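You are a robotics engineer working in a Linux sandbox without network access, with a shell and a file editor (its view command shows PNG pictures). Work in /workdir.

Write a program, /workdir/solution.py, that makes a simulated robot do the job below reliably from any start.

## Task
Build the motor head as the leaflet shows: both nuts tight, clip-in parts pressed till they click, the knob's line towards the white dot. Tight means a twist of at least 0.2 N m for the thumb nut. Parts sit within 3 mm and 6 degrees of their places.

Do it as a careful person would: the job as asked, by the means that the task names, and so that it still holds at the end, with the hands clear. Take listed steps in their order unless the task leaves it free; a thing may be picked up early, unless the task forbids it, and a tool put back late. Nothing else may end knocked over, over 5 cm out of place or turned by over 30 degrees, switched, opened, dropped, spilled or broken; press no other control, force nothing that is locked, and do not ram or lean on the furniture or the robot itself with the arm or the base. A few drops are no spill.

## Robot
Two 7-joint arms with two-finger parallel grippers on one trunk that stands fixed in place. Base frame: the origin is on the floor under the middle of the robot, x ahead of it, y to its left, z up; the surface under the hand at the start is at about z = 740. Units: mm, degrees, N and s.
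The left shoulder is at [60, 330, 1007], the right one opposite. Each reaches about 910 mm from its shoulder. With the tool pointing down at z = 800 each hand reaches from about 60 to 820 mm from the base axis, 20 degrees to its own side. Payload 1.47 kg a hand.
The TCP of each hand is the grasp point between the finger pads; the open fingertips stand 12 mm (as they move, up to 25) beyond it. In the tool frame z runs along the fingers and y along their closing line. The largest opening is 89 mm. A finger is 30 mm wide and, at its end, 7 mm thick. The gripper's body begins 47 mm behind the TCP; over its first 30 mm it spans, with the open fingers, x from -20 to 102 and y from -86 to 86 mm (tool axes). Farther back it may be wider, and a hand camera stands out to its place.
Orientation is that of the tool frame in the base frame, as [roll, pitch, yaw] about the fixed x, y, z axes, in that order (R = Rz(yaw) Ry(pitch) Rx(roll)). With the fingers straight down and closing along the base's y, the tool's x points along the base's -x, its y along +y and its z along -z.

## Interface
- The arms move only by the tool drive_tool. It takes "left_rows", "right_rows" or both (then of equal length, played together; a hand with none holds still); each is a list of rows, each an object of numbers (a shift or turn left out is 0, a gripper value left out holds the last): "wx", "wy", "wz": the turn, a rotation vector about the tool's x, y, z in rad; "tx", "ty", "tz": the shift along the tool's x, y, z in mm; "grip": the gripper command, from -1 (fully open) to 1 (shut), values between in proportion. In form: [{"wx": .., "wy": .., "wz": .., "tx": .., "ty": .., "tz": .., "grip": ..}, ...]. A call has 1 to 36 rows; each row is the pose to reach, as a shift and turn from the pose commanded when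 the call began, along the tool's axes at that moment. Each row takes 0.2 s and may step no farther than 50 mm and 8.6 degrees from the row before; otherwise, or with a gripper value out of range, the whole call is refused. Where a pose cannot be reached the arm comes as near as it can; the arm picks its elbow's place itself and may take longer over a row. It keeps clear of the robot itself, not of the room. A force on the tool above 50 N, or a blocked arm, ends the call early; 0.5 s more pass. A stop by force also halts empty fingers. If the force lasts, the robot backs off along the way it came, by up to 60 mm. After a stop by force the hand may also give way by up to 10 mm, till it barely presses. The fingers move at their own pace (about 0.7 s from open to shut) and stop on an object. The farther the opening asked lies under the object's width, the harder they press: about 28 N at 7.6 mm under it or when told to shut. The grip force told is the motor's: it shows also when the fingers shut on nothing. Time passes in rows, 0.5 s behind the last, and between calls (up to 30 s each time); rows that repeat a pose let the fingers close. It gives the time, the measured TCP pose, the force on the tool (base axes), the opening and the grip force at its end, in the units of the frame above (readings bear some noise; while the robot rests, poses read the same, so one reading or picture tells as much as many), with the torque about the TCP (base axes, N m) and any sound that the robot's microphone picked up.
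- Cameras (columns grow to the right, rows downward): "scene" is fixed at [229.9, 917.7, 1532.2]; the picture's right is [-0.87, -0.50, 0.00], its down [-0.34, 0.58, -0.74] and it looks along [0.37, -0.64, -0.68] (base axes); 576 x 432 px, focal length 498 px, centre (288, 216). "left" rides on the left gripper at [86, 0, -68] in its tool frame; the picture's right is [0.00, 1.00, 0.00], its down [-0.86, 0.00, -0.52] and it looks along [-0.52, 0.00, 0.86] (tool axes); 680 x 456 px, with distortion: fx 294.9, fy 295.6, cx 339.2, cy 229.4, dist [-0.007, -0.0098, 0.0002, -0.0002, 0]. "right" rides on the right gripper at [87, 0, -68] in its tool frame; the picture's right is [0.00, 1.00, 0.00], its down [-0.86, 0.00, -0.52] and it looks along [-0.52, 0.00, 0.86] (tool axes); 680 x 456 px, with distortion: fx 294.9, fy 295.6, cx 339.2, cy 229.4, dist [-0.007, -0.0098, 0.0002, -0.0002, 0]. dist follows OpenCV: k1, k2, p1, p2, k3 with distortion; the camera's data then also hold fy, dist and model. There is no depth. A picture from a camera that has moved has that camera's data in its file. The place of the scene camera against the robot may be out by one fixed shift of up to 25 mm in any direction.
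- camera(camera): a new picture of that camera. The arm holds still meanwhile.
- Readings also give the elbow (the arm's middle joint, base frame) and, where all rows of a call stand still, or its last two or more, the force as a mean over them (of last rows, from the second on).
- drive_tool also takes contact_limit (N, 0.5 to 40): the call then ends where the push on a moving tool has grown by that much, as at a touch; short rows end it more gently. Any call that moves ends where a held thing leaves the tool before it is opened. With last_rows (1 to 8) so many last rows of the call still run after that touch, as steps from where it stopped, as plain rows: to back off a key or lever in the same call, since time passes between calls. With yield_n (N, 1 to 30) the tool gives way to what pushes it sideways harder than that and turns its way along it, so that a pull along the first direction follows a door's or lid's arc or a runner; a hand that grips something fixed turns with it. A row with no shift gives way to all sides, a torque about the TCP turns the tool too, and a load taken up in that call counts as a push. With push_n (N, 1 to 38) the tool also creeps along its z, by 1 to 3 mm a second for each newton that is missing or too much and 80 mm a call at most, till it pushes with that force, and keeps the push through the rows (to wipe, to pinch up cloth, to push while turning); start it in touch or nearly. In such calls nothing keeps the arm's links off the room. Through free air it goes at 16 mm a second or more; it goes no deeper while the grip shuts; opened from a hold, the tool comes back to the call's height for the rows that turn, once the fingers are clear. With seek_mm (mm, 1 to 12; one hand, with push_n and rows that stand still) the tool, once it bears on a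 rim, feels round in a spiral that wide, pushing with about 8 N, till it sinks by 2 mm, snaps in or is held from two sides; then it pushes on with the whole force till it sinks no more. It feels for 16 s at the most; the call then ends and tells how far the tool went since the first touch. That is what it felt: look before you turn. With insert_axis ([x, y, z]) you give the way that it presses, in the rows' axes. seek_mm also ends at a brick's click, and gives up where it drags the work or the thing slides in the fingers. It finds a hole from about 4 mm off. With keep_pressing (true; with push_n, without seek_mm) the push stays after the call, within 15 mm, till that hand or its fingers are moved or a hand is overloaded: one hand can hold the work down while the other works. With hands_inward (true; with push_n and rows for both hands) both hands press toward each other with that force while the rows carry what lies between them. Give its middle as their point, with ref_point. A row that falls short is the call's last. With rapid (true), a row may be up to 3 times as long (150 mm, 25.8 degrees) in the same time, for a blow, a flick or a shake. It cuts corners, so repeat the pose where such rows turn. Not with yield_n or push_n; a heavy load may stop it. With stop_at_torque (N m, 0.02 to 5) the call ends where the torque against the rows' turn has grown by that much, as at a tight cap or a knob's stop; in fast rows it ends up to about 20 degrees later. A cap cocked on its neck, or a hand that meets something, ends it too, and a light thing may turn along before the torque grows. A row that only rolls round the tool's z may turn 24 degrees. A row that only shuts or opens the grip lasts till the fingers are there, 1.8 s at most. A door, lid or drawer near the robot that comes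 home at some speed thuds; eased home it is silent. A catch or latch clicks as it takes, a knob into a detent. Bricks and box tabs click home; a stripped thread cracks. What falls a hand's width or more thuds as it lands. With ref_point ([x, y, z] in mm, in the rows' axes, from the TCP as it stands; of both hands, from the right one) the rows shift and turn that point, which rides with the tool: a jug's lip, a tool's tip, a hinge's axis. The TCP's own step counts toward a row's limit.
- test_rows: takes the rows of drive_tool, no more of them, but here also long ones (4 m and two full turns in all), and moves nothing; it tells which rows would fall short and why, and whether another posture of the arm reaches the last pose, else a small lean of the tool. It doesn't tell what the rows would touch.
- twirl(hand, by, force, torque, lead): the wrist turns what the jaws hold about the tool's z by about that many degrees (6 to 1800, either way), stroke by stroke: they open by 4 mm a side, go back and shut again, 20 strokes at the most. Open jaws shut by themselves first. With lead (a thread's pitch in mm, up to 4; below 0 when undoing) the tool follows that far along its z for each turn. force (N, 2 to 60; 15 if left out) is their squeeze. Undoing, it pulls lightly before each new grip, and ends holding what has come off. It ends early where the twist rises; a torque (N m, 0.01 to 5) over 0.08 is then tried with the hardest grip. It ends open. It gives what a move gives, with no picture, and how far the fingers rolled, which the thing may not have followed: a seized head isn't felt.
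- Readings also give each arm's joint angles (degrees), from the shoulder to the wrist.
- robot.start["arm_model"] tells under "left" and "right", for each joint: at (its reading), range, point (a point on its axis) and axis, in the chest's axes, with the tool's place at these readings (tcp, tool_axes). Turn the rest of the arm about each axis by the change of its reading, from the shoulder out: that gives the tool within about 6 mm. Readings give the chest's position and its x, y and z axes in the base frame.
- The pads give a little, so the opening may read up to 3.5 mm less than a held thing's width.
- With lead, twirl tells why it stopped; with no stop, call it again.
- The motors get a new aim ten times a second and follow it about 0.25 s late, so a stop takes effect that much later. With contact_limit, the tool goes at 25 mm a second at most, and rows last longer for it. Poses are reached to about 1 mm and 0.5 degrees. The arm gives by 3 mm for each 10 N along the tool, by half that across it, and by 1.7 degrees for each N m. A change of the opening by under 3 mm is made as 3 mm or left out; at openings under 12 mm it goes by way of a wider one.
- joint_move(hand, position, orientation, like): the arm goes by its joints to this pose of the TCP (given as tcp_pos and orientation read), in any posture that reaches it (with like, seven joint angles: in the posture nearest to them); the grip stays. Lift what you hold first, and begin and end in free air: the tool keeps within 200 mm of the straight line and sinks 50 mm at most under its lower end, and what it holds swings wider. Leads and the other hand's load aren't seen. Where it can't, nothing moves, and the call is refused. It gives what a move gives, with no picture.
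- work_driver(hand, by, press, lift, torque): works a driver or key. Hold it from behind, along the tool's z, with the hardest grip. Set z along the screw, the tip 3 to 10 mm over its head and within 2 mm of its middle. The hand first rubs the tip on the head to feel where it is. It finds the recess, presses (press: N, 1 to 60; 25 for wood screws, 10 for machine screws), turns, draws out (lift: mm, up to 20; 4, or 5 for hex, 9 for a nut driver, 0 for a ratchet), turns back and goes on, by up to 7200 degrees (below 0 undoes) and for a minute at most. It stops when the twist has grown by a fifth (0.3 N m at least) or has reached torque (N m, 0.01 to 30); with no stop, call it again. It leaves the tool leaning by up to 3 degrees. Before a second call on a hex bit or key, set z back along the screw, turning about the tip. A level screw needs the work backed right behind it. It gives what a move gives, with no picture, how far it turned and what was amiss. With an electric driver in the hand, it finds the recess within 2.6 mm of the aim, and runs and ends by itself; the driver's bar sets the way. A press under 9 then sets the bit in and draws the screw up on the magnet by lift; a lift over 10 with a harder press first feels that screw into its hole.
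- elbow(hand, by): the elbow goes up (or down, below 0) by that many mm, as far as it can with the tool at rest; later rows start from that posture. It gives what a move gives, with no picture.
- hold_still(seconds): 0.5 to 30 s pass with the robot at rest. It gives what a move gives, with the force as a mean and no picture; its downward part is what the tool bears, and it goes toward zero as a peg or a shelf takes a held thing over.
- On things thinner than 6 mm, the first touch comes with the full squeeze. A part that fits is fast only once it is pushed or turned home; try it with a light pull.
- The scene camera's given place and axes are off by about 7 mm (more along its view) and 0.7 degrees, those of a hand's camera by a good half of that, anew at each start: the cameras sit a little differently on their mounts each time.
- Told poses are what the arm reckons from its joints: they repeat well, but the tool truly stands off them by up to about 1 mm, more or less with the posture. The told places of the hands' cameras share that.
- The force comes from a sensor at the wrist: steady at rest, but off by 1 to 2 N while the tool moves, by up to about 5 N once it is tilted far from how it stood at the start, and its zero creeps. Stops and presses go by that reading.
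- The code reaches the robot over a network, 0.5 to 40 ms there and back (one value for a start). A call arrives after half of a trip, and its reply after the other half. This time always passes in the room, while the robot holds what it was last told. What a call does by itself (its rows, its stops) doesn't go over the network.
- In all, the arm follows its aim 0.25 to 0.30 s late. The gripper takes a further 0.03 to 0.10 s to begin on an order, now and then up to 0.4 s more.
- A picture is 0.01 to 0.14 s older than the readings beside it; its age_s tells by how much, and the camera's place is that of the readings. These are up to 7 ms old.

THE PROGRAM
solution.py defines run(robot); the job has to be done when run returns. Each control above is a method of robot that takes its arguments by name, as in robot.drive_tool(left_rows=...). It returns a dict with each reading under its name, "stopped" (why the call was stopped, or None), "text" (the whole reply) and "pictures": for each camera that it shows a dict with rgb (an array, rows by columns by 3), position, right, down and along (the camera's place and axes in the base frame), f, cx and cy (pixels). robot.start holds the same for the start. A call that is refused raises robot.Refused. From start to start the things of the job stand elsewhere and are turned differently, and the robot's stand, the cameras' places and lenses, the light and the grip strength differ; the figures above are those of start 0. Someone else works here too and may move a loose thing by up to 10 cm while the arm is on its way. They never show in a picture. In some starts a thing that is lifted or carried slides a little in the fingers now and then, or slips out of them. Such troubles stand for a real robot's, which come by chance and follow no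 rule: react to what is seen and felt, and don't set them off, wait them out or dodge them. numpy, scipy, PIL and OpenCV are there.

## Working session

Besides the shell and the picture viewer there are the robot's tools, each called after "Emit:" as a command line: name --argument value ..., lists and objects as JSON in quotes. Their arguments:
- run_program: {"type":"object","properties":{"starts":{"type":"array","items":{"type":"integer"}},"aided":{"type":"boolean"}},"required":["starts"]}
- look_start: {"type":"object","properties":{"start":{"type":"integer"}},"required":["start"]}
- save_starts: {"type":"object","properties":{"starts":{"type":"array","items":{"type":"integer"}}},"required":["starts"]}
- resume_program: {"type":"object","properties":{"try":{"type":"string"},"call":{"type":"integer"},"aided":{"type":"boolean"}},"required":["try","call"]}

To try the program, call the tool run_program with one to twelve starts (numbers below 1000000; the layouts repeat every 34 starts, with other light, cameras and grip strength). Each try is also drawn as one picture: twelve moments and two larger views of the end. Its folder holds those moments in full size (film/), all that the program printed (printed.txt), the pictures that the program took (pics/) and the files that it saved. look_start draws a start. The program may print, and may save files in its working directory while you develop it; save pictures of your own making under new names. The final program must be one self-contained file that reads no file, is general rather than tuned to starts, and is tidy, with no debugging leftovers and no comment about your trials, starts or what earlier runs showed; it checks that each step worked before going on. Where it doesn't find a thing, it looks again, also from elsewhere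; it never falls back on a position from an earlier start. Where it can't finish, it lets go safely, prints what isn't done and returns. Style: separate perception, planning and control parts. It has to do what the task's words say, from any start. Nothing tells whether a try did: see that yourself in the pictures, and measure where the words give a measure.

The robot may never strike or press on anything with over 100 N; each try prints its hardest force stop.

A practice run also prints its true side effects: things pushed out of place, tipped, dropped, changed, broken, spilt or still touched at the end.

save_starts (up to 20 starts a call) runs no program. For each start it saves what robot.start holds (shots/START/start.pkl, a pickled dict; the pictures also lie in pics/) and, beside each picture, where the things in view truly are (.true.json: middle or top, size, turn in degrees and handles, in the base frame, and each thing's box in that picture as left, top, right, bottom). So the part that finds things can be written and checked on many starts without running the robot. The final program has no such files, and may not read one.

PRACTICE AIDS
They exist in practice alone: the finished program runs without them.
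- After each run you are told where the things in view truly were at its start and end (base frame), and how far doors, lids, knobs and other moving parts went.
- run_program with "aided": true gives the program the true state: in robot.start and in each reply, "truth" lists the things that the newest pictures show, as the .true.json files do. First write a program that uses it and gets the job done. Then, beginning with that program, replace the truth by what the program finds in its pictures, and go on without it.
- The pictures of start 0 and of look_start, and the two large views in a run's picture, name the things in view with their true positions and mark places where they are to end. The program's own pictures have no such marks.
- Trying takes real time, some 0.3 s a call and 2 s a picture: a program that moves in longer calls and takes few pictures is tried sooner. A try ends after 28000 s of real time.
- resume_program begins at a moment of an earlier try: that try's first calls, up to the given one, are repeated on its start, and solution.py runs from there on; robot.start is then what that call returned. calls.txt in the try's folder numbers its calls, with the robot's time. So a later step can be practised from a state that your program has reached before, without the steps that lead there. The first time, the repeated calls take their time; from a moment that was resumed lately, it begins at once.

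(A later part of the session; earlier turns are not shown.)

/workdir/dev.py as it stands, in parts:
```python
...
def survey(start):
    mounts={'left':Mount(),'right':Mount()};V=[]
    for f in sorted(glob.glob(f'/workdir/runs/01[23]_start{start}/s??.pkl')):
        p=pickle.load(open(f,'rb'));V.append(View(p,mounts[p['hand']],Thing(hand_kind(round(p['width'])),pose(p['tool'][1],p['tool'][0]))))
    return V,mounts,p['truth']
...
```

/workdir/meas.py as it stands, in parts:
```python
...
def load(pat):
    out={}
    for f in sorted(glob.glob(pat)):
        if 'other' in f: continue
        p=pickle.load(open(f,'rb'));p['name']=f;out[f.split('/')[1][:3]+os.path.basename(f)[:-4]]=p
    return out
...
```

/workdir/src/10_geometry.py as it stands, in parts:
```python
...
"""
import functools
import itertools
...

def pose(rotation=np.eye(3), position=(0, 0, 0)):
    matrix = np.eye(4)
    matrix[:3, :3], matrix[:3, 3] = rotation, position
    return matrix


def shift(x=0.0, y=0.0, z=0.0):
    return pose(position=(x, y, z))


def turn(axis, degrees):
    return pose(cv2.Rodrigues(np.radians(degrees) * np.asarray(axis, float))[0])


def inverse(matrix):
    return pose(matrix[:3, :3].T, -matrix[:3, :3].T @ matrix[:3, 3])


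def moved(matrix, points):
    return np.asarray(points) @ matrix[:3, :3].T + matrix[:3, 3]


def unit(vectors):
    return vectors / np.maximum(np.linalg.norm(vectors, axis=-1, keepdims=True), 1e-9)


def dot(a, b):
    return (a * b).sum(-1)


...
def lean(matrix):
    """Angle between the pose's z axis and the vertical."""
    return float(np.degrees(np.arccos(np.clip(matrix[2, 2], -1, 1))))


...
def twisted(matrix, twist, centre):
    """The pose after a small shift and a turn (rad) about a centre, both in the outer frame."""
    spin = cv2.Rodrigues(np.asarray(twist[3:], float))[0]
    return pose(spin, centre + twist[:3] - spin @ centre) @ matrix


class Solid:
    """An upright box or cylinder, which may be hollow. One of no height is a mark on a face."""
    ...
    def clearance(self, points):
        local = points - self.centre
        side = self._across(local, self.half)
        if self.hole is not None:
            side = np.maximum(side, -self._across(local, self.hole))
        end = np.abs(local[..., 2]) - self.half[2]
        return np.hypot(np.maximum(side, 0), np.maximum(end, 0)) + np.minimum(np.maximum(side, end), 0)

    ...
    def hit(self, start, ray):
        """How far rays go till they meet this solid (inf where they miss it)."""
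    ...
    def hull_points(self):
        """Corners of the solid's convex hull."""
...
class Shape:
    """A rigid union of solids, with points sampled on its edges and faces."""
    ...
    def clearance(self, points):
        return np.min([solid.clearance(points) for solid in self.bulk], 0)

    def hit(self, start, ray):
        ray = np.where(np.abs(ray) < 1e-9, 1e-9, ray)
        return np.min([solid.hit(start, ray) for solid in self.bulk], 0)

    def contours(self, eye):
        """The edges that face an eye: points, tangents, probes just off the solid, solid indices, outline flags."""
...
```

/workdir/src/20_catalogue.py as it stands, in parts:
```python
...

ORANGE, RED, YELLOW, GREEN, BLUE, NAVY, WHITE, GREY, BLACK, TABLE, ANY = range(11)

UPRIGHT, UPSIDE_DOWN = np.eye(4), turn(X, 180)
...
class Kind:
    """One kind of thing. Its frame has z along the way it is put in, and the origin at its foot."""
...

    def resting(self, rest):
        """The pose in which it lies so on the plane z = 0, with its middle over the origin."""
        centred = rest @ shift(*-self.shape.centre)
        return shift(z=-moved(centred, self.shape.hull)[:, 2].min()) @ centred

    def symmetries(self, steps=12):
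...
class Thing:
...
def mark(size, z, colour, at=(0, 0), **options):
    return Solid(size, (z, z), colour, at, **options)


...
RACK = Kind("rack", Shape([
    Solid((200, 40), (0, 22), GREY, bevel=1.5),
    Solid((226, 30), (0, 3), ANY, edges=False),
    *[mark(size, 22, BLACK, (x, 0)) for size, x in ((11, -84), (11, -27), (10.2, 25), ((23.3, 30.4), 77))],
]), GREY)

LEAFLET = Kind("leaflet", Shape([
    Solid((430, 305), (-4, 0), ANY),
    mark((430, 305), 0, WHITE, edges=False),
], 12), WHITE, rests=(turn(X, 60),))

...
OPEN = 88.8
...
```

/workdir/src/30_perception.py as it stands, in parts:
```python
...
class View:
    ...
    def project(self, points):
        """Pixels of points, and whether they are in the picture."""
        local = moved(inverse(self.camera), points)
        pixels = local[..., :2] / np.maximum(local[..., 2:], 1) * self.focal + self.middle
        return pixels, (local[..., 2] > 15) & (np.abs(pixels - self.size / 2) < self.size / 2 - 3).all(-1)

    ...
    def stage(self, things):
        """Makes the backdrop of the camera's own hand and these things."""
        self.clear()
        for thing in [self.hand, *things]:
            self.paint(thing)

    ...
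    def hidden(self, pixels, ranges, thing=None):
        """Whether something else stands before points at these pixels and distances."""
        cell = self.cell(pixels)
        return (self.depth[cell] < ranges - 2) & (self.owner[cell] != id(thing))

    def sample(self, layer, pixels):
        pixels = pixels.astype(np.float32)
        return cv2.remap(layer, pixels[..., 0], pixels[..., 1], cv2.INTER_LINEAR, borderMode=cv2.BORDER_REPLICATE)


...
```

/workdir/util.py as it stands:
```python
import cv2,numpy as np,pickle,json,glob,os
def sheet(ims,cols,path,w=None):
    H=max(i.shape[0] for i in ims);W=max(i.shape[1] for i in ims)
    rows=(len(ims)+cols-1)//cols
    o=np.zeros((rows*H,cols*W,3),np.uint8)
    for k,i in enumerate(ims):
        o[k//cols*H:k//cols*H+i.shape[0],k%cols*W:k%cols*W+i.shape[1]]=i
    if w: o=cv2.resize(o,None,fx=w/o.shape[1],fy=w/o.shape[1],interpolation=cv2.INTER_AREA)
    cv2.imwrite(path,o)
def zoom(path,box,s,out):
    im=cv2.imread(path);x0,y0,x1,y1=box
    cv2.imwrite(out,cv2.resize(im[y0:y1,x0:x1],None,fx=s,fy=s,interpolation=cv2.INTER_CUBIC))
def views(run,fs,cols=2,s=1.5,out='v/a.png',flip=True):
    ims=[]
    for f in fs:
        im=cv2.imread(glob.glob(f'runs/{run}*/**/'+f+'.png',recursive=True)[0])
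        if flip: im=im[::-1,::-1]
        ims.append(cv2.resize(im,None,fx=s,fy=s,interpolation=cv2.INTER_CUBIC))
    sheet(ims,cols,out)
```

```bash
cd /workdir && cat > /tmp/o.py <<'E'
from dev import *
F=pickle.load(open('fit12.pkl','rb'))
ims=[]
for st in (34,36,38,41,43,44):
    V,mounts,truth=survey(st)
    for h in mounts: mounts[h].pose=F[st][0][h]
    xs=np.arange(1200,250,-2.5);ys=np.arange(1100,-800,-2.5)
    G=np.stack(np.broadcast_arrays(xs[:,None],ys[None],740.),-1)
    acc=[]
    for v in V:
        v.stage([]);px,seen=v.project(G);seen&=~v.hidden(px,500)
        im=v.sample(v.image,px);im[~seen]=np.nan;acc.append(im)
    o=np.nan_to_num(np.nanmedian(acc,0)).astype('u1')[...,::-1].copy()
    for x in range(300,1200,100): cv2.line(o,(0,int((1200-x)/2.5)),(10,int((1200-x)/2.5)),(0,255,255));cv2.putText(o,str(x),(12,int((1200-x)/2.5)+4),0,.35,(0,255,255))
    for y in range(-700,1100,200): cv2.putText(o,'|'+str(y),(int((1100-y)/2.5),375),0,.35,(0,255,255))
    ims.append(o)
os.system('rm -f v/*.png');sheet(ims,2,'v/a.png')
E
./py /tmp/o.py 2>/dev/null
```

```text
(no output)
```

View /workdir/v/a.png

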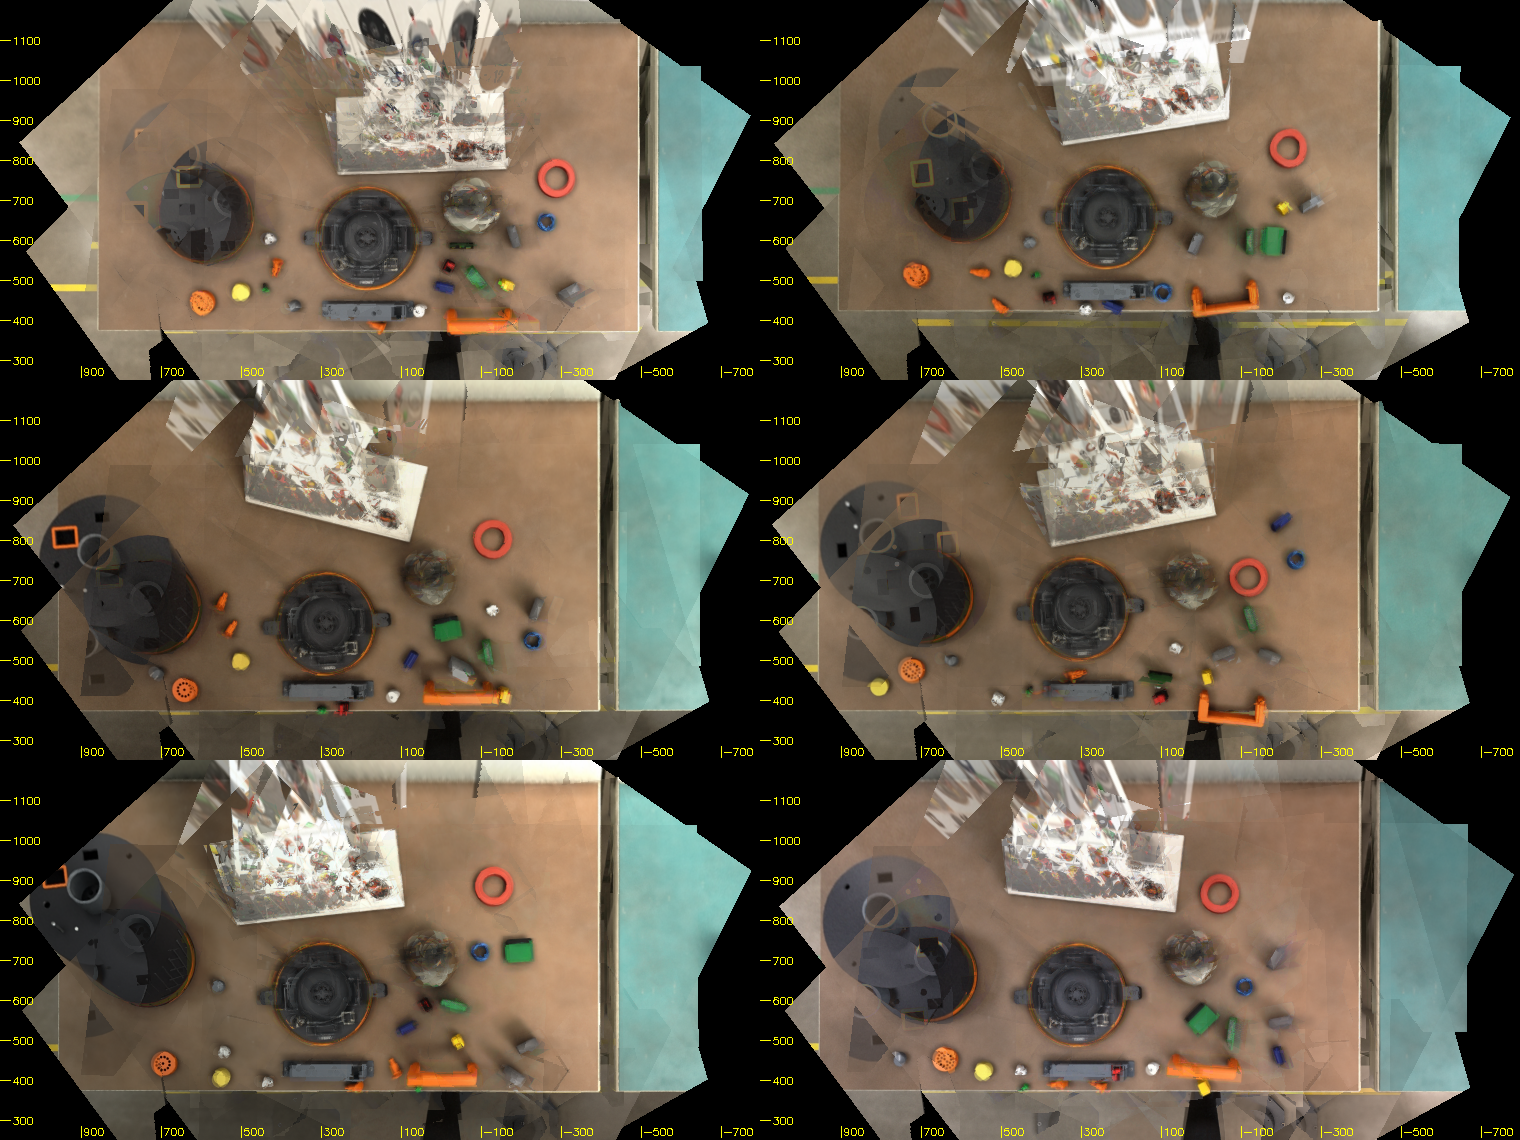

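```bash
cd /workdir && python - <<'E'
import json,glob,collections
z=collections.Counter()
for s in range(34):
    t=json.load(open(glob.glob(f'shots/{s}/pics/*scene.true.json')[0]))
    t=t if isinstance(t,list) else t.get('things',t)
    for a in t:
        if a['name'] in('motor gasket','head deck'): z[a['name'],a['centre'][2]]+=1
print(z);print(t[0])
E
cat > /tmp/lf.py <<'E'
from dev import *
F=pickle.load(open('fit12.pkl','rb'))
# leaflet corners by hand: show two views
ims=[]
for st,i in ((43,5),(43,7),(43,2),(43,9)):
    V,mounts,truth=survey(st)
    ims.append(V[i].image.astype('u1')[...,::-1])
os.system('rm -f v/*.png');sheet(ims,2,'v/a.png')
E
./py /tmp/lf.py
```

```text
Counter({('head deck', 818.0): 34, ('motor gasket', 745.0): 34})
{'name': 'head deck', 'centre': [587.0, 81.0, 818.0], 'size': [320.0, 247.0, 156.0], 'yaw': -88.0, 'tilt': 0, 'foot_top_z': [740.0, 896.0], 'box': [295, 179, 400, 294]}
```

View /workdir/v/a.png

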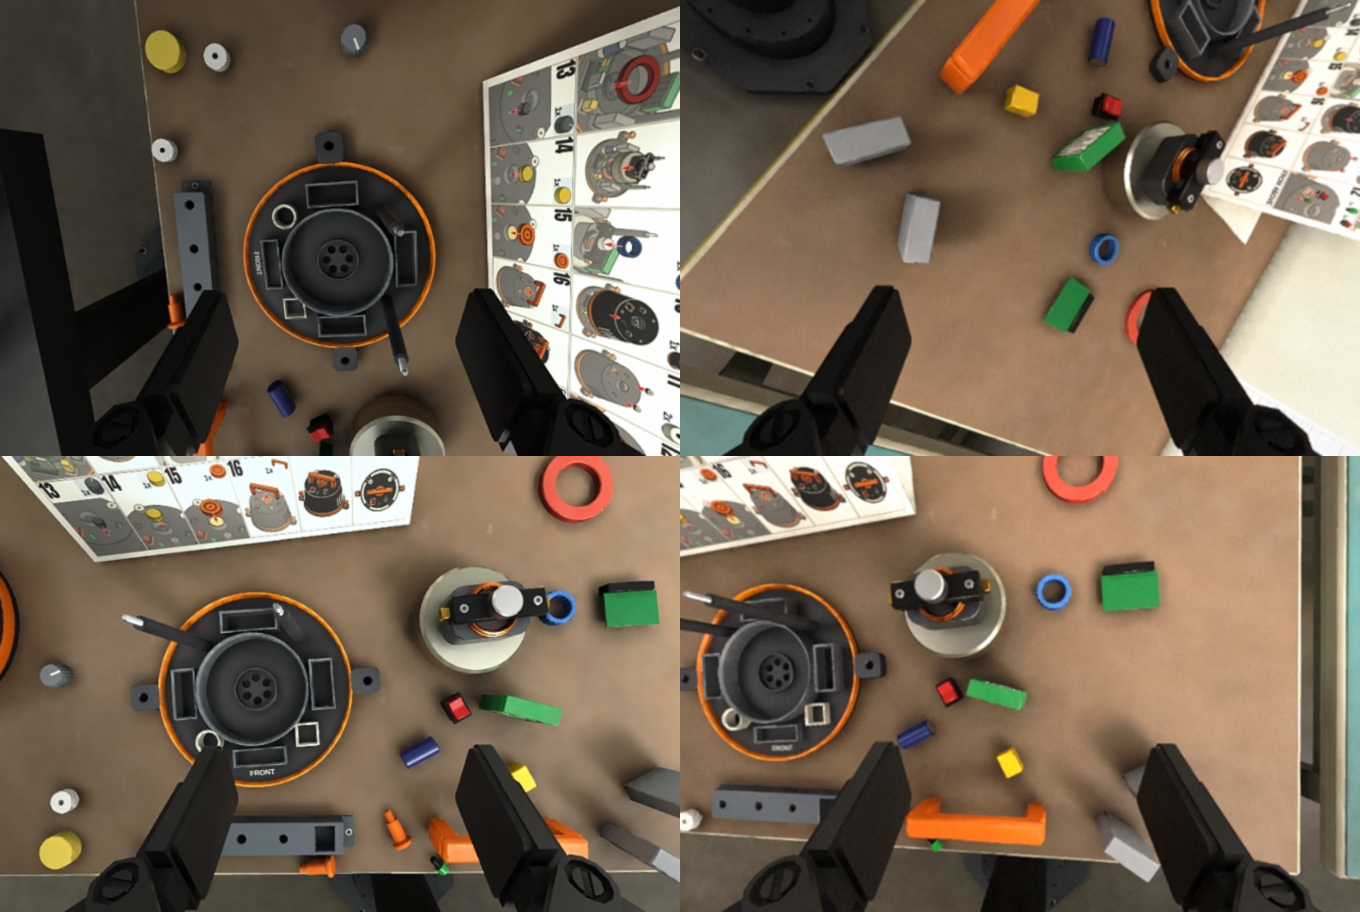

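```bash
cd /workdir && python - <<'E'
import re
p='src/20_catalogue.py';s=open(p).read()
s=s.replace('''ORANGE, RED, YELLOW, GREEN, BLUE, NAVY, WHITE, GREY, BLACK, TABLE, ANY = range(11)
''','''ORANGE, RED, YELLOW, GREEN, BLUE, NAVY, WHITE, GREY, SLATE, BLACK, TABLE, ANY, PRINT = range(13)

TABLE_TOP = 740.0
''')
s=s.replace('''    Solid((200, 40), (0, 22), GREY, bevel=1.5),
    Solid((226, 30), (0, 3), ANY, edges=False),
    *[mark(size, 22, BLACK, (x, 0)) for size, x in ((11, -84), (11, -27), (10.2, 25), ((23.3, 30.4), 77))],
]), GREY)''','''    Solid((200, 40), (0, 22), SLATE, bevel=1.5),
    Solid((226, 30), (0, 3), ANY, edges=False),
    *[mark(size, 22, BLACK, (x, 0)) for size, x in ((11, -84), (11, -27), (10.2, 25), ((23.3, 30.4), 77))],
]), SLATE)''')
s=s.replace('''LEAFLET = Kind("leaflet", Shape([
    Solid((430, 305), (-4, 0), ANY),
    mark((430, 305), 0, WHITE, edges=False),
], 12), WHITE, rests=(turn(X, 60),))''','''LEAFLET = Kind("leaflet", Shape([Solid((430, 305), (-4, 0), PRINT)], 10), WHITE, rests=(turn(X, 60),))

LEAFLET_FOOT = Kind("leaflet's foot", Shape([Solid((430, 190), (0, 3), PRINT, (0, 95))], 20), WHITE)
FOOT_UNDER_LEAFLET = shift(y=-152.5) @ turn(X, -60)''')
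s=s.replace('''    def resting(self, rest):
        """The pose in which it lies so on the plane z = 0, with its middle over the origin."""
        centred = rest @ shift(*-self.shape.centre)
        return shift(z=-moved(centred, self.shape.hull)[:, 2].min()) @ centred
''','''    def resting(self, rest):
        """The pose in which it lies so on the table, with its middle over the origin."""
        centred = rest @ shift(*-self.shape.centre)
        return shift(z=TABLE_TOP - moved(centred, self.shape.hull)[:, 2].min()) @ centred
''')
s+='''

def fingertip_kind():
    """The ends of the open fingers, by which a hand's camera finds out how it sits."""
    tip, side = 11.45, OPEN / 2
    return Kind("fingertips", Shape([solid for s in (1, -1) for solid in (
        Solid((30.9, 5), (tip - 9, tip), BLACK, (0.6, s * (side + 4.5))),
        Solid((29.1, 2), (tip - 9, tip - 0.9), BLACK, (0.6, s * (side + 1))),
        Solid((30.9, 7), (tip - 39, tip - 9), BLACK, (0.6, s * (side + 3.5)), edges=False))], 1), BLACK)
'''
open(p,'w').write(s)
E
cat > src/30_perception.py <<'E'


# ======================================================================================
# Perception
# ======================================================================================

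COARSE = 2  # pixels of a picture to one of its backdrop, each way


def likelihoods():
    """Log of the chance that a surface of each colour (rows) is labelled with each colour (columns)."""
    chances = np.full((PRINT + 1, ANY + 1), 0.01)
    for colour in (ORANGE, RED, YELLOW, GREEN, BLUE, NAVY):
        chances[colour, [colour, BLACK]] = 0.85, 0.03
    neutrals = [WHITE, GREY, SLATE, BLACK]
    chances[WHITE, neutrals] = 0.55, 0.3, 0.06, 0.01
    chances[GREY, neutrals] = 0.04, 0.5, 0.33, 0.04
    chances[SLATE, neutrals] = 0.01, 0.08, 0.62, 0.2
    chances[BLACK, neutrals] = 0.005, 0.02, 0.3, 0.6
    chances[TABLE, [TABLE, ANY, *neutrals]] = 0.88, 0.02, 0.01, 0.015, 0.02, 0.02
    chances[[ANY, PRINT]] = 0.025
    chances[ANY, [TABLE, ANY, *neutrals]] = 0.14, 0.1, 0.12, 0.16, 0.16, 0.16
    chances[PRINT, [TABLE, ANY, *neutrals]] = 0.02, 0.04, 0.42, 0.22, 0.09, 0.06
    chances[[BLUE, NAVY, NAVY, ORANGE], [NAVY, BLUE, BLACK, RED]] = 0.06, 0.06, 0.1, 0.03
    return np.log(chances).astype(np.float32)


LIKELIHOOD = likelihoods()


def hue_saturation_value(image):
    hue, saturation, value = cv2.split(cv2.cvtColor(image.astype(np.float32), cv2.COLOR_RGB2HSV))
    return (hue + 30) % 360 - 30, saturation, value


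def label_colours(image, table_tone):
    """Names the colour of each pixel, after balancing the picture by the table's known tone."""
    hue, saturation, value = hue_saturation_value(image * (140, 110, 90) / table_tone)
    labels = np.select([value > 215, value > 125, value > 60], [WHITE, GREY, SLATE], BLACK)
    tinted = (saturation > 0.22) & (value * saturation > 14)
    labels[tinted] = ANY
    for colour, low, high, least in ((TABLE, 12, 36, 0), (ORANGE, 13, 35, 0.58), (RED, -20, 13, 0.48),
                                     (YELLOW, 35, 72, 0.45), (GREEN, 80, 160, 0.3), (BLUE, 195, 225, 0.42),
                                     (NAVY, 225, 265, 0.3)):
        labels[tinted & (hue > low) & (hue <= high) & (saturation > least)] = colour
    labels[(labels == ORANGE) & (value < 75)] = TABLE
    return labels.astype(np.int8)


@dataclass(eq=False)
class Camera:
    """What has been learnt of a hand's camera: how it sits against its told place, and how the table looks in it."""
    offset: np.ndarray = field(default_factory=lambda: np.eye(4))
    pivot: np.ndarray = field(default_factory=lambda: np.zeros(3))
    table_tone: np.ndarray = field(default_factory=lambda: np.array([140.0, 110.0, 90.0]))


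class View:
    """One picture of a hand's camera, freed of distortion, with what is known to be in it."""

    def __init__(self, picture, camera, hand):
        self.camera, self.hand = camera, hand
        axes = np.stack([picture["right"], picture["down"], picture["along"]], 1)
        self.told = pose(Rotation.from_matrix(axes).as_matrix(), picture["position"])
        self.focal = np.array([picture["f"], picture.get("fy", picture["f"])])
        self.middle = np.array([picture["cx"], picture["cy"]]) - 0.5
        lens = np.array([[self.focal[0], 0, self.middle[0]], [0, self.focal[1], self.middle[1]], [0, 0, 1]])
        self.size = np.array(picture["rgb"].shape[1::-1])
        maps = cv2.initUndistortRectifyMap(lens, np.asarray(picture.get("dist", np.zeros(5)), float), None, lens,
                                           tuple(self.size), cv2.CV_32FC1)
        straight = cv2.remap(picture["rgb"].astype(np.float32), *maps, cv2.INTER_CUBIC, borderMode=cv2.BORDER_REPLICATE)
        self.image = cv2.GaussianBlur(np.clip(straight, 0, 255), (0, 0), 0.6)
        small = cv2.resize(self.image, tuple(self.size // COARSE), interpolation=cv2.INTER_AREA)
        hue, saturation, value = hue_saturation_value(small)
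        brown = (hue > 15) & (hue < 42) & (saturation > 0.22) & (saturation < 0.58) & (value > 60)
        if brown.mean() > 0.06:
            camera.table_tone = np.median(small[brown], 0)
        self.colours = label_colours(small, camera.table_tone)
        self.stage([], None)

    @property
    def pose(self):
        return self.told @ self.camera.offset

    @property
    def eye(self):
        return self.pose[:3, 3]

    def project(self, points):
        """Pixels of points, and whether they are in the picture."""
        return self.pixels_of(moved(inverse(self.pose), points))

    def pixels_of(self, local):
        pixels = local[..., :2] / np.maximum(local[..., 2:], 1) * self.focal + self.middle
        return pixels, (local[..., 2] > 15) & (np.abs(pixels - self.size / 2) < self.size / 2 - 3).all(-1)

    def rays(self, low, high):
        """The lines of sight through a window of the backdrop."""
        cells = np.stack(np.meshgrid(np.arange(low[0], high[0]), np.arange(low[1], high[1])), -1)
        flat = ((cells + 0.5) * COARSE - 0.5 - self.middle) / self.focal
        return unit(np.concatenate([flat, np.ones_like(flat[..., :1])], -1)) @ self.pose[:3, :3].T

    def stage(self, things, table):
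        """Makes the backdrop anew: the depth, the owner and the colour of what is known at each pixel."""
        shape = self.colours.shape
        self.depth, self.owner = np.full(shape, np.inf, np.float32), np.zeros(shape, np.int64)
        self.shown = np.full(shape, ANY, np.int8)
        if table is not None:
            rays = self.rays((0, 0), shape[::-1])
            ground = self.eye + rays * (TABLE_TOP - self.eye[2]) / np.minimum(rays[..., 2:], -1e-3)
            self.shown[table.inset(ground) > 0] = TABLE
        for thing in [self.hand, *things]:
            self.paint(thing)

    def paint(self, thing):
        """Adds a thing to the backdrop."""
        back, to_camera = inverse(thing.pose), inverse(self.pose) @ thing.pose
        eye = moved(back, self.eye)
        for solid in thing.kind.shape.solids:
            local = moved(to_camera, solid.hull_points())
            if local[:, 2].max() < 15 or (thing is self.hand and solid.clearance(eye) < 10):
                continue
            pixels = (local[:, :2] / np.maximum(local[:, 2:], 5) * self.focal + self.middle) / COARSE
            low, high = (np.clip(p, 0, self.size // COARSE).astype(int) for p in (pixels.min(0), pixels.max(0) + 1))
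            if (high <= low).any():
                continue
            rays = self.rays(low, high).reshape(-1, 3) @ back[:3, :3].T
            depth = solid.hit(eye, np.where(np.abs(rays) < 1e-9, 1e-9, rays)).reshape((high - low)[::-1])
            window = np.s_[low[1]:high[1], low[0]:high[0]]
            nearer = depth < self.depth[window]
            self.depth[window][nearer], self.owner[window][nearer] = depth[nearer], id(thing)
            self.shown[window][nearer] = solid.colour

    def cell(self, pixels):
        """Indices into the backdrop."""
        cells = np.clip((pixels + 0.5) / COARSE, 0, self.size // COARSE - 1).astype(int)
        return cells[..., 1], cells[..., 0]

    def hidden(self, pixels, ranges, thing=None):
        """Whether something else stands before points at these pixels and distances."""
        cell = self.cell(pixels)
        return (self.depth[cell] < ranges - 2) & (self.owner[cell] != id(thing))

    def gain(self, colour, pixels):
        """How much better a colour explains pixels than the backdrop does."""
        cell = self.cell(pixels)
        return LIKELIHOOD[colour, self.colours[cell]] - LIKELIHOOD[self.shown[cell], self.colours[cell]]

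    def sample(self, pixels):
        pixels = pixels.astype(np.float32)
        return cv2.remap(self.image, pixels[..., 0], pixels[..., 1], cv2.INTER_LINEAR, borderMode=cv2.BORDER_REPLICATE)


@dataclass
class Table:
    """The table's top as a rectangle."""
    low: np.ndarray
    high: np.ndarray

    def inset(self, points):
        """How far points lie inside its edges, seen from above."""
        return np.minimum(points[..., :2] - self.low, self.high - points[..., :2]).min(-1)


def ground_grid(low, high, spacing, height):
    xs, ys = (np.arange(a, b + spacing / 2, spacing) for a, b in zip(low, high))
    return np.stack(np.broadcast_arrays(xs[:, None], ys[None], height), -1)


def find_table(views):
    """The stretch of the ground plane that the pictures show in the table's colour."""
    grid = ground_grid((200, -900), (1300, 1300), 4, TABLE_TOP)
    votes, count = np.zeros(grid.shape[:2]), np.zeros(grid.shape[:2])
    for view in views:
        pixels, seen = view.project(grid)
        seen &= ~view.hidden(pixels, np.inf)
        votes += seen & (view.colours[view.cell(pixels)] == TABLE)
        count += seen
    regions, _ = ndimage.label(ndimage.binary_opening(votes > 0.55 * count, iterations=2))
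    top = regions == 1 + np.bincount(regions.ravel())[1:].argmax()
    xs, ys = (grid[:, 0, 0][top.sum(1) > 0.2 * top.sum(1).max()], grid[0, :, 1][top.sum(0) > 0.2 * top.sum(0).max()])
    return Table(np.array([xs.min(), ys.min()]) - 4, np.array([xs.max(), ys.max()]) + 4)


# ---- Fitting by edges ----

def find_edges(view, thing, reach):
    """Pairs the thing's edges with those of a picture, within about that many pixels.

    Gives the points, the pixels that each moves per mm of shift, how far off the picture's edge is, and a weight.
    """
    shape, eye = thing.kind.shape, view.eye
    if not view.project(moved(thing.pose, shape.hull))[1].any():
        return None
    local_eye = moved(inverse(thing.pose), eye)
    points, tangents, probes, _, outline = shape.contours(local_eye)
    points, tangents = moved(thing.pose, points), tangents @ thing.pose[:3, :3].T
    pixels, seen = view.project(points)
    ranges = np.linalg.norm(points - eye, axis=1)
    for nudge in ((0, 0), (3, 0), (-3, 0), (0, 3), (0, -3)):
        seen &= ~view.hidden(pixels + nudge, ranges - 2 * any(nudge), thing)
    seen[seen] = ~np.isfinite(shape.hit(probes[seen], unit(local_eye - probes[seen])))
    if seen.sum() < 4:
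        return None
    points, tangents, pixels, outline = points[seen], tangents[seen], pixels[seen], outline[seen]
    along = unit(view.project(points + 0.3 * tangents)[0] - pixels)
    across = np.stack([-along[:, 1], along[:, 0]], 1)
    gains = np.stack([dot(view.project(points + 0.1 * axis)[0] - pixels, across) / 0.1 for axis in (X, Y, Z)], 1)
    steps = np.arange(-np.ceil(2.5 * reach) - 1, np.ceil(2.5 * reach) + 1.1, 0.5)
    line = pixels[:, None] + steps[:, None] * across[:, None]
    profile = sum(view.sample(line + k * along[:, None]) for k in (-1.2, 0, 1.2)) / 3
    slope, steps = np.linalg.norm(profile[:, 2:] - profile[:, :-2], axis=2), steps[1:-1]
    peaks = (slope[:, 1:-1] >= slope[:, 2:]) & (slope[:, 1:-1] > slope[:, :-2])
    merit = np.sqrt(slope[:, 1:-1]) * peaks * np.exp(-0.5 * (steps[1:-1] / reach) ** 2)
    rows, best = np.arange(len(merit)), merit.argmax(1) + 1
    before, peak, after = (slope[rows, best + k] for k in (-1, 0, 1))
    offsets = steps[best] + 0.25 * (before - after) / np.minimum(before - 2 * peak + after, -1e-6)
    weights = np.clip((peak - 3) / 15, 0, 1) * (merit.max(1) > 0) * np.where(outline, 1, 0.6)
    return points, gains, offsets, weights


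FIXED = np.zeros((6, 6))
PLANAR = np.diag([10, 10, 0, 0, 0, 0.15])
FREE = np.diag([5, 5, 5, 0.08, 0.08, 0.15])


def fit_edges(things, views, freedom=PLANAR, reaches=(3, 2, 1.5, 1, 1), camera_freedom=FIXED):
    """Moves things, and cameras on their mounts, till the things' edges lie on those of the pictures.

    The columns of a freedom are the shifts and turns that may be made, each of its likely size.
    Gives for each thing the share of its edges that the pictures bear out.
    """
    cameras = list(dict.fromkeys(view.camera for view in views))
    starts = {item: 6 * k for k, item in enumerate([*things, *cameras])}
    total = np.zeros(6 * len(starts))
    for reach in reaches:
        normal, pull, support = np.eye(len(total)), -total, {thing: [0.0, 1e-9] for thing in things}
        for view, thing in itertools.product(views, things):
            found = find_edges(view, thing, reach)
            if found is None:
                continue
            points, gains, offsets, weights = found
            support[thing][0] += ((np.abs(offsets) < 1.2) & (weights > 0.1)).sum()
            support[thing][1] += len(offsets)
            axes, pivot = view.pose[:3, :3], moved(view.pose, view.camera.pivot)
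            rows = np.c_[np.c_[gains, np.cross(points - thing.centre, gains)] @ freedom,
                         -np.c_[gains @ axes, np.cross(points - pivot, gains) @ axes] @ camera_freedom]
            index = np.r_[starts[thing] + np.arange(6), starts[view.camera] + np.arange(6)]
            weighted = rows * (weights / (1 + (offsets / (0.6 * reach)) ** 2) / reach ** 2)[:, None]
            normal[np.ix_(index, index)] += weighted.T @ rows
            pull[index] += weighted.T @ offsets
        step = np.linalg.solve(normal, pull)
        total = total + step
        for thing in things:
            thing.pose = twisted(thing.pose, freedom @ step[starts[thing]:][:6], thing.centre)
        for camera in cameras:
            camera.offset = camera.offset @ twisted(np.eye(4), camera_freedom @ step[starts[camera]:][:6], camera.pivot)
    return [support[thing][0] / support[thing][1] for thing in things]


def calibrate_by_fingers(views):
    """Finds how a camera sits from its own open fingertips, in several pictures of that camera."""
    view = copy.copy(views[0])
    view.image, view.depth = np.mean([v.image for v in views], 0), np.full_like(view.depth, np.inf)
    tips, camera = Thing(fingertip_kind(), view.hand.pose), view.camera
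    to_camera = inverse(view.told) @ tips.pose
    eye, shape = moved(inverse(to_camera), np.zeros(3)), tips.kind.shape
    points, _, probes, _, outline = shape.contours(eye)
    points = moved(to_camera, points[outline & ~np.isfinite(shape.hit(probes, unit(eye - probes)))])
    inside = moved(to_camera, shape.points[::12])
    shifts = np.array(list(itertools.product(np.arange(-14, 14.1), repeat=3)))[:, None]
    grey = np.log(view.image.mean(2) + 15)
    slope = cv2.GaussianBlur(np.hypot(*np.gradient(grey)), (0, 0), 1.5)

    def mean_at(layer, samples):
        pixels = np.clip(view.pixels_of(samples - shifts)[0].round().astype(int), 0, view.size - 1)
        return layer[pixels[..., 1], pixels[..., 0]].mean(1)
    best = shifts[(8 * mean_at(slope, points) - mean_at(grey, inside[::4])).argmax(), 0]
    camera.offset, camera.pivot = shift(*best), points.mean(0) - best
    fit_edges([tips], [view], FIXED, (3, 2, 1.5, 1, 1), np.diag([2, 2, 2, 0, 0, 0.008]))


# ---- Finding by colour ----

@functools.lru_cache(maxsize=None)
def colour_samples(kind, count=160):
    """Points of a kind's surface, its rarer colours favoured: points, normals, colours and areas."""
    shape = kind.shape
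    colours = np.array([solid.colour for solid in shape.solids])[shape.owner]
    chance = np.bincount(colours)[colours] ** -0.6
    chosen = np.searchsorted(np.cumsum(chance) / chance.sum(), (np.arange(count) + 0.5) / count)
    areas = shape.spacing ** 2 * chance.sum() / (count * chance[chosen])
    return shape.points[chosen], shape.normals[chosen], colours[chosen], areas


def colour_gain(kind, poses, views, count=160):
    """For each pose of a kind, how much better than the backdrop it explains the pictures, and how many pixels."""
    points, normals, colours, areas = colour_samples(kind, count)
    gains, covered = np.zeros(len(poses)), np.zeros(len(poses))
    for view in views:
        local = inverse(view.pose) @ poses
        centres = local[:, :3, :3] @ kind.shape.centre + local[:, :3, 3]
        rows = (np.abs(centres[:, :2]) < centres[:, 2:] * view.size / 2 / view.focal + 1.5 * kind.shape.radius).all(1)
        if not rows.any():
            continue
        axes = local[rows, :3, :3].transpose(0, 2, 1)
        spots = points @ axes + local[rows, None, :3, 3]
        pixels, seen = view.pixels_of(spots)
        seen &= ~view.hidden(pixels, np.linalg.norm(spots, axis=2))
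        facing = np.maximum(-dot(normals @ axes, spots), 0) / np.maximum(spots[..., 2], 15) ** 3
        weights = seen * areas * facing * view.focal.prod()
        gains[rows] += dot(weights, view.gain(colours, pixels))
        covered[rows] += weights.sum(1)
    return gains, covered


def likely_spots(kind, views, low, high, count):
    """The places on the table over which most pictures show a kind's colour, yet unexplained."""
    rest = kind.resting(kind.rests[0])
    hull = moved(rest, kind.shape.hull)
    size = np.sort(np.ptp(hull, axis=0)[:2]) @ (0.75, 0.25)
    spacing = max(size / 8, 3)
    grid = ground_grid(low, high, spacing, hull[:, 2].mean())
    votes, weights = np.zeros(grid.shape[:2]), np.full(grid.shape[:2], 0.5)
    for view in views:
        pixels, seen = view.project(grid)
        seen &= ~view.hidden(pixels, np.linalg.norm(grid - view.eye, axis=2))
        votes += seen * np.maximum(view.gain(kind.colour, pixels), -1.5)
        weights += seen
    score, spots = ndimage.gaussian_filter(np.maximum(votes / weights, 0) ** 2, 0.3 * size / spacing), []
    while len(spots) < count and score.max() > 0.03:
        spots.append(grid[np.unravel_index(score.argmax(), score.shape)])
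        score[np.linalg.norm(grid - spots[-1], axis=2) < 0.6 * kind.shape.radius + 4] = 0
    return spots


def planar_poses(states, rests):
    """Poses from rows of (x, y, heading) and the poses in which they lie at the origin."""
    poses = np.tile(np.eye(4), (len(states), 1, 1))
    cosine, sine = np.cos(np.radians(states[:, 2])), np.sin(np.radians(states[:, 2]))
    poses[:, 0, 0], poses[:, 0, 1], poses[:, 1, 0], poses[:, 1, 1] = cosine, -sine, sine, cosine
    poses[:, :2, 3] = states[:, :2]
    return poses @ rests


def climb(kind, spot, views):
    """For each way in which a kind may lie, the pose near a spot that best explains the colours."""
    states, rests, ways = [], [], []
    for way, rest in enumerate(kind.rests + kind.rare_rests):
        stands = abs(rest[2, 2]) > 0.99
        span = 360 if not stands else 360 / kind.order if kind.order else 1
        for angle in np.arange(0, span, 15 if kind.shape.radius > 100 else 30):
            states.append((*spot[:2], angle))
            rests.append(kind.resting(rest))
            ways.append(way)
    states, rests, ways = np.array(states, float), np.array(rests), np.array(ways)
    steps = np.array([0.22 * kind.shape.radius, 0.22 * kind.shape.radius, 12])
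    moves = np.vstack([np.zeros(3), np.eye(3), -np.eye(3)])
    for round_ in range(9):
        trials = (states[:, None] + moves * steps).reshape(-1, 3)
        gains = colour_gain(kind, planar_poses(trials, np.repeat(rests, 7, 0)), views)[0].reshape(-1, 7)
        rise = np.maximum(gains[:, 1:] - gains[:, :1], 0)
        states = states + (rise / np.maximum(rise.max(1, keepdims=True), 1e-9)) @ moves[1:] * steps
        steps = steps * 0.7
        if round_ in (2, 4, 6):
            order = np.argsort(-gains.max(1))
            keep = np.concatenate([order[ways[order] == way][:max(3, (ways == way).sum() // 2)] for way in set(ways)])
            states, rests, ways = states[keep], rests[keep], ways[keep]
    poses = planar_poses(states, rests)
    gains = colour_gain(kind, poses, views, 600)[0]
    return [(poses[ways == way][gains[ways == way].argmax()], way >= len(kind.rests)) for way in set(ways)]


@dataclass(eq=False)
class Finding:
    """A thing as the pictures suggest it."""
    thing: Thing
    gain: float
    pixels: float
    support: float

    @property
    def quality(self):
        return self.gain / (self.pixels + 60) + 2 * self.support


def judge(thing, views, rare=False, freedom=PLANAR, reaches=(3, 2, 1.5, 1)):
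    """Fits a supposed thing to the pictures' edges and tells how well it explains them."""
    support = fit_edges([thing], views, freedom, reaches)[0]
    gain, pixels = (value[0] for value in colour_gain(thing.kind, thing.pose[None], views, 1500))
    return Finding(thing, gain - (0.15 * abs(gain) if rare else 0), pixels, support)


def half_turned(thing):
    """The thing turned end for end where it lies."""
    return Thing(thing.kind, twisted(thing.pose, np.r_[np.zeros(5), np.pi], thing.centre))


def search(kind, views, low, high, places=(), count=4):
    """Looks for a kind within a rectangle of the table and at given places; gives the findings, the best first."""
    findings = [judge(Thing(kind, place), views, freedom=0.01 * PLANAR, reaches=(1.5, 1)) for place in places]
    rough = [(matrix, rare) for spot in likely_spots(kind, views, low, high, count) for matrix, rare in climb(kind, spot, views)]
    if rough:
        gains, pixels = colour_gain(kind, np.array([matrix for matrix, _ in rough]), views, 600)
        merit = gains / (pixels + 60)
        for index in np.argsort(-merit)[:5]:
            if merit[index] > max(0.55 * merit.max(), 0.2):
                findings.append(judge(Thing(kind, rough[index][0]), views, rough[index][1]))
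    if not findings:
        return None
    best = max(findings, key=lambda f: f.quality)
    rivals = [f for f in findings if np.linalg.norm(f.thing.centre - best.thing.centre) < kind.shape.radius]
    best = max(rivals, key=lambda f: f.gain * (1 + f.support))
    if kind.order == 1 or lean(best.thing.pose) > 45:
        best = max(best, judge(half_turned(best.thing), views), key=lambda f: f.gain * (1 + f.support))
    return best
E
sed -i 's/^import functools/import copy\nimport functools/' src/10_geometry.py
python - <<'E'
s=open('/workdir/dev.py').read()
s=s.replace("{'left':Mount(),'right':Mount()}","{'left':Camera(),'right':Camera()}").replace("runs/01[23]_","runs/01[234]_")
open('/workdir/dev.py','w').write(s)
E
cat > /tmp/t1.py <<'E'
from dev import *
F=pickle.load(open('fit12.pkl','rb'))
PAL=np.array([(0,128,255),(0,0,255),(0,255,255),(0,200,0),(255,128,0),(130,0,40),(255,255,255),(170,170,170),(90,90,90),(0,0,0),(90,110,140),(255,0,255)],'u1')
ims=[]
for st in range(34,46):
    V,cams,truth=survey(st);t=time.time()
    for h,c in cams.items():
        calibrate_by_fingers([v for v in V if v.camera is c])
        d=moved(c.offset,c.pivot)-moved(F[st][0][h],c.pivot)
        print(st,h,c.offset[:3,3],d,end=' | ')
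    for v in V: v.stage([],None)
    T=find_table(V);print(T.low,T.high,round(time.time()-t,1))
    ims.append(PAL[V[[7,2,5][st%3]].colours])
os.system('rm -f v/*.png');sheet(ims,4,'v/a.png')
E
./py /tmp/t1.py
```

```text
34 left [-1.62  4.83 -3.59] [-0.68 -0.09 -0.49] | 34 right [-0.62  3.45 -1.61] [-0.06  0.26  0.43] | [ 220. -496.] [1136. 1012.] 1.2
35 left [ 5.55 -0.66 -8.36] [-2.11 -0.75 -2.21] | 35 right [2.2  2.05 5.18] [-0.21 -0.38  0.85] | [ 224. -596.] [1192. 1020.] 1.1
36 left [ 2.24  1.74 -2.66] [-0.55 -0.31 -0.08] | 36 right [-2.7  -0.95 -0.11] [-0.25 -0.11 -0.95] | [ 420. -444.] [1192. 1008.] 1.1
37 left [ 0.95 -3.96  7.87] [-1.1   1.28  2.51] | 37 right [  4.11  -1.56 -10.43] [-0.84  1.25 -1.19] | [ 224. -496.] [1156. 1000.] 1.2
38 left [-3.78 -2.82 -5.2 ] [ 0.2  -0.35  0.57] | 38 right [-4.91  0.94 -1.29] [0.2  0.25 0.14] | [ 372. -396.] [1152.  964.] 1.1
39 left [5.39 2.94 4.5 ] [ 0.09 -0.55  0.35] | 39 right [ 2.05 -2.4   1.46] [ 0.44  0.64 -0.3 ] | [ 336. -496.] [1152.  960.] 1.2
40 left [-1.71  0.16  3.58] [ 0.38 -0.2  -0.04] | 40 right [-0.96 -1.08  0.66] [ 0.34 -0.17  0.36] | [ 372. -496.] [1140.  860.] 1.1
41 left [ 0.47 -0.72 -9.81] [ 0.26 -0.23  0.27] | 41 right [ 4.98 -1.1   2.05] [-0.68 -0.87 -0.4 ] | [ 368. -396.] [1156.  976.] 1.0
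42 left [-0.18  1.78 -6.28] [-0.29 -0.28  0.22] | 42 right [ 2.94 -0.81  0.36] [-0.02  0.25  0.5 ] | [ 224. -496.] [1148. 1012.] 1.1
43 left [-2.15 -0.33 -3.31] [ 0.32 -0.72  0.16] | 43 right [-1.16  0.28  2.84] [0.02 0.04 1.81] | [ 372. -396.] [1144.  956.] 1.0
44 left [-0.45 -1.    1.1 ] [-0.1   0.06 -0.67] | 44 right [ 3.92  3.21 -7.61] [ 0.04 -0.82  0.78] | [ 232. -424.] [1148.  968.] 1.2
45 left [-2.95  1.14  6.52] [-0.02  0.58 -0.34] | 45 right [0.66 0.72 3.59] [-0.24  0.02 -0.23] | [ 372. -544.] [1148.  808.] 1.0
```

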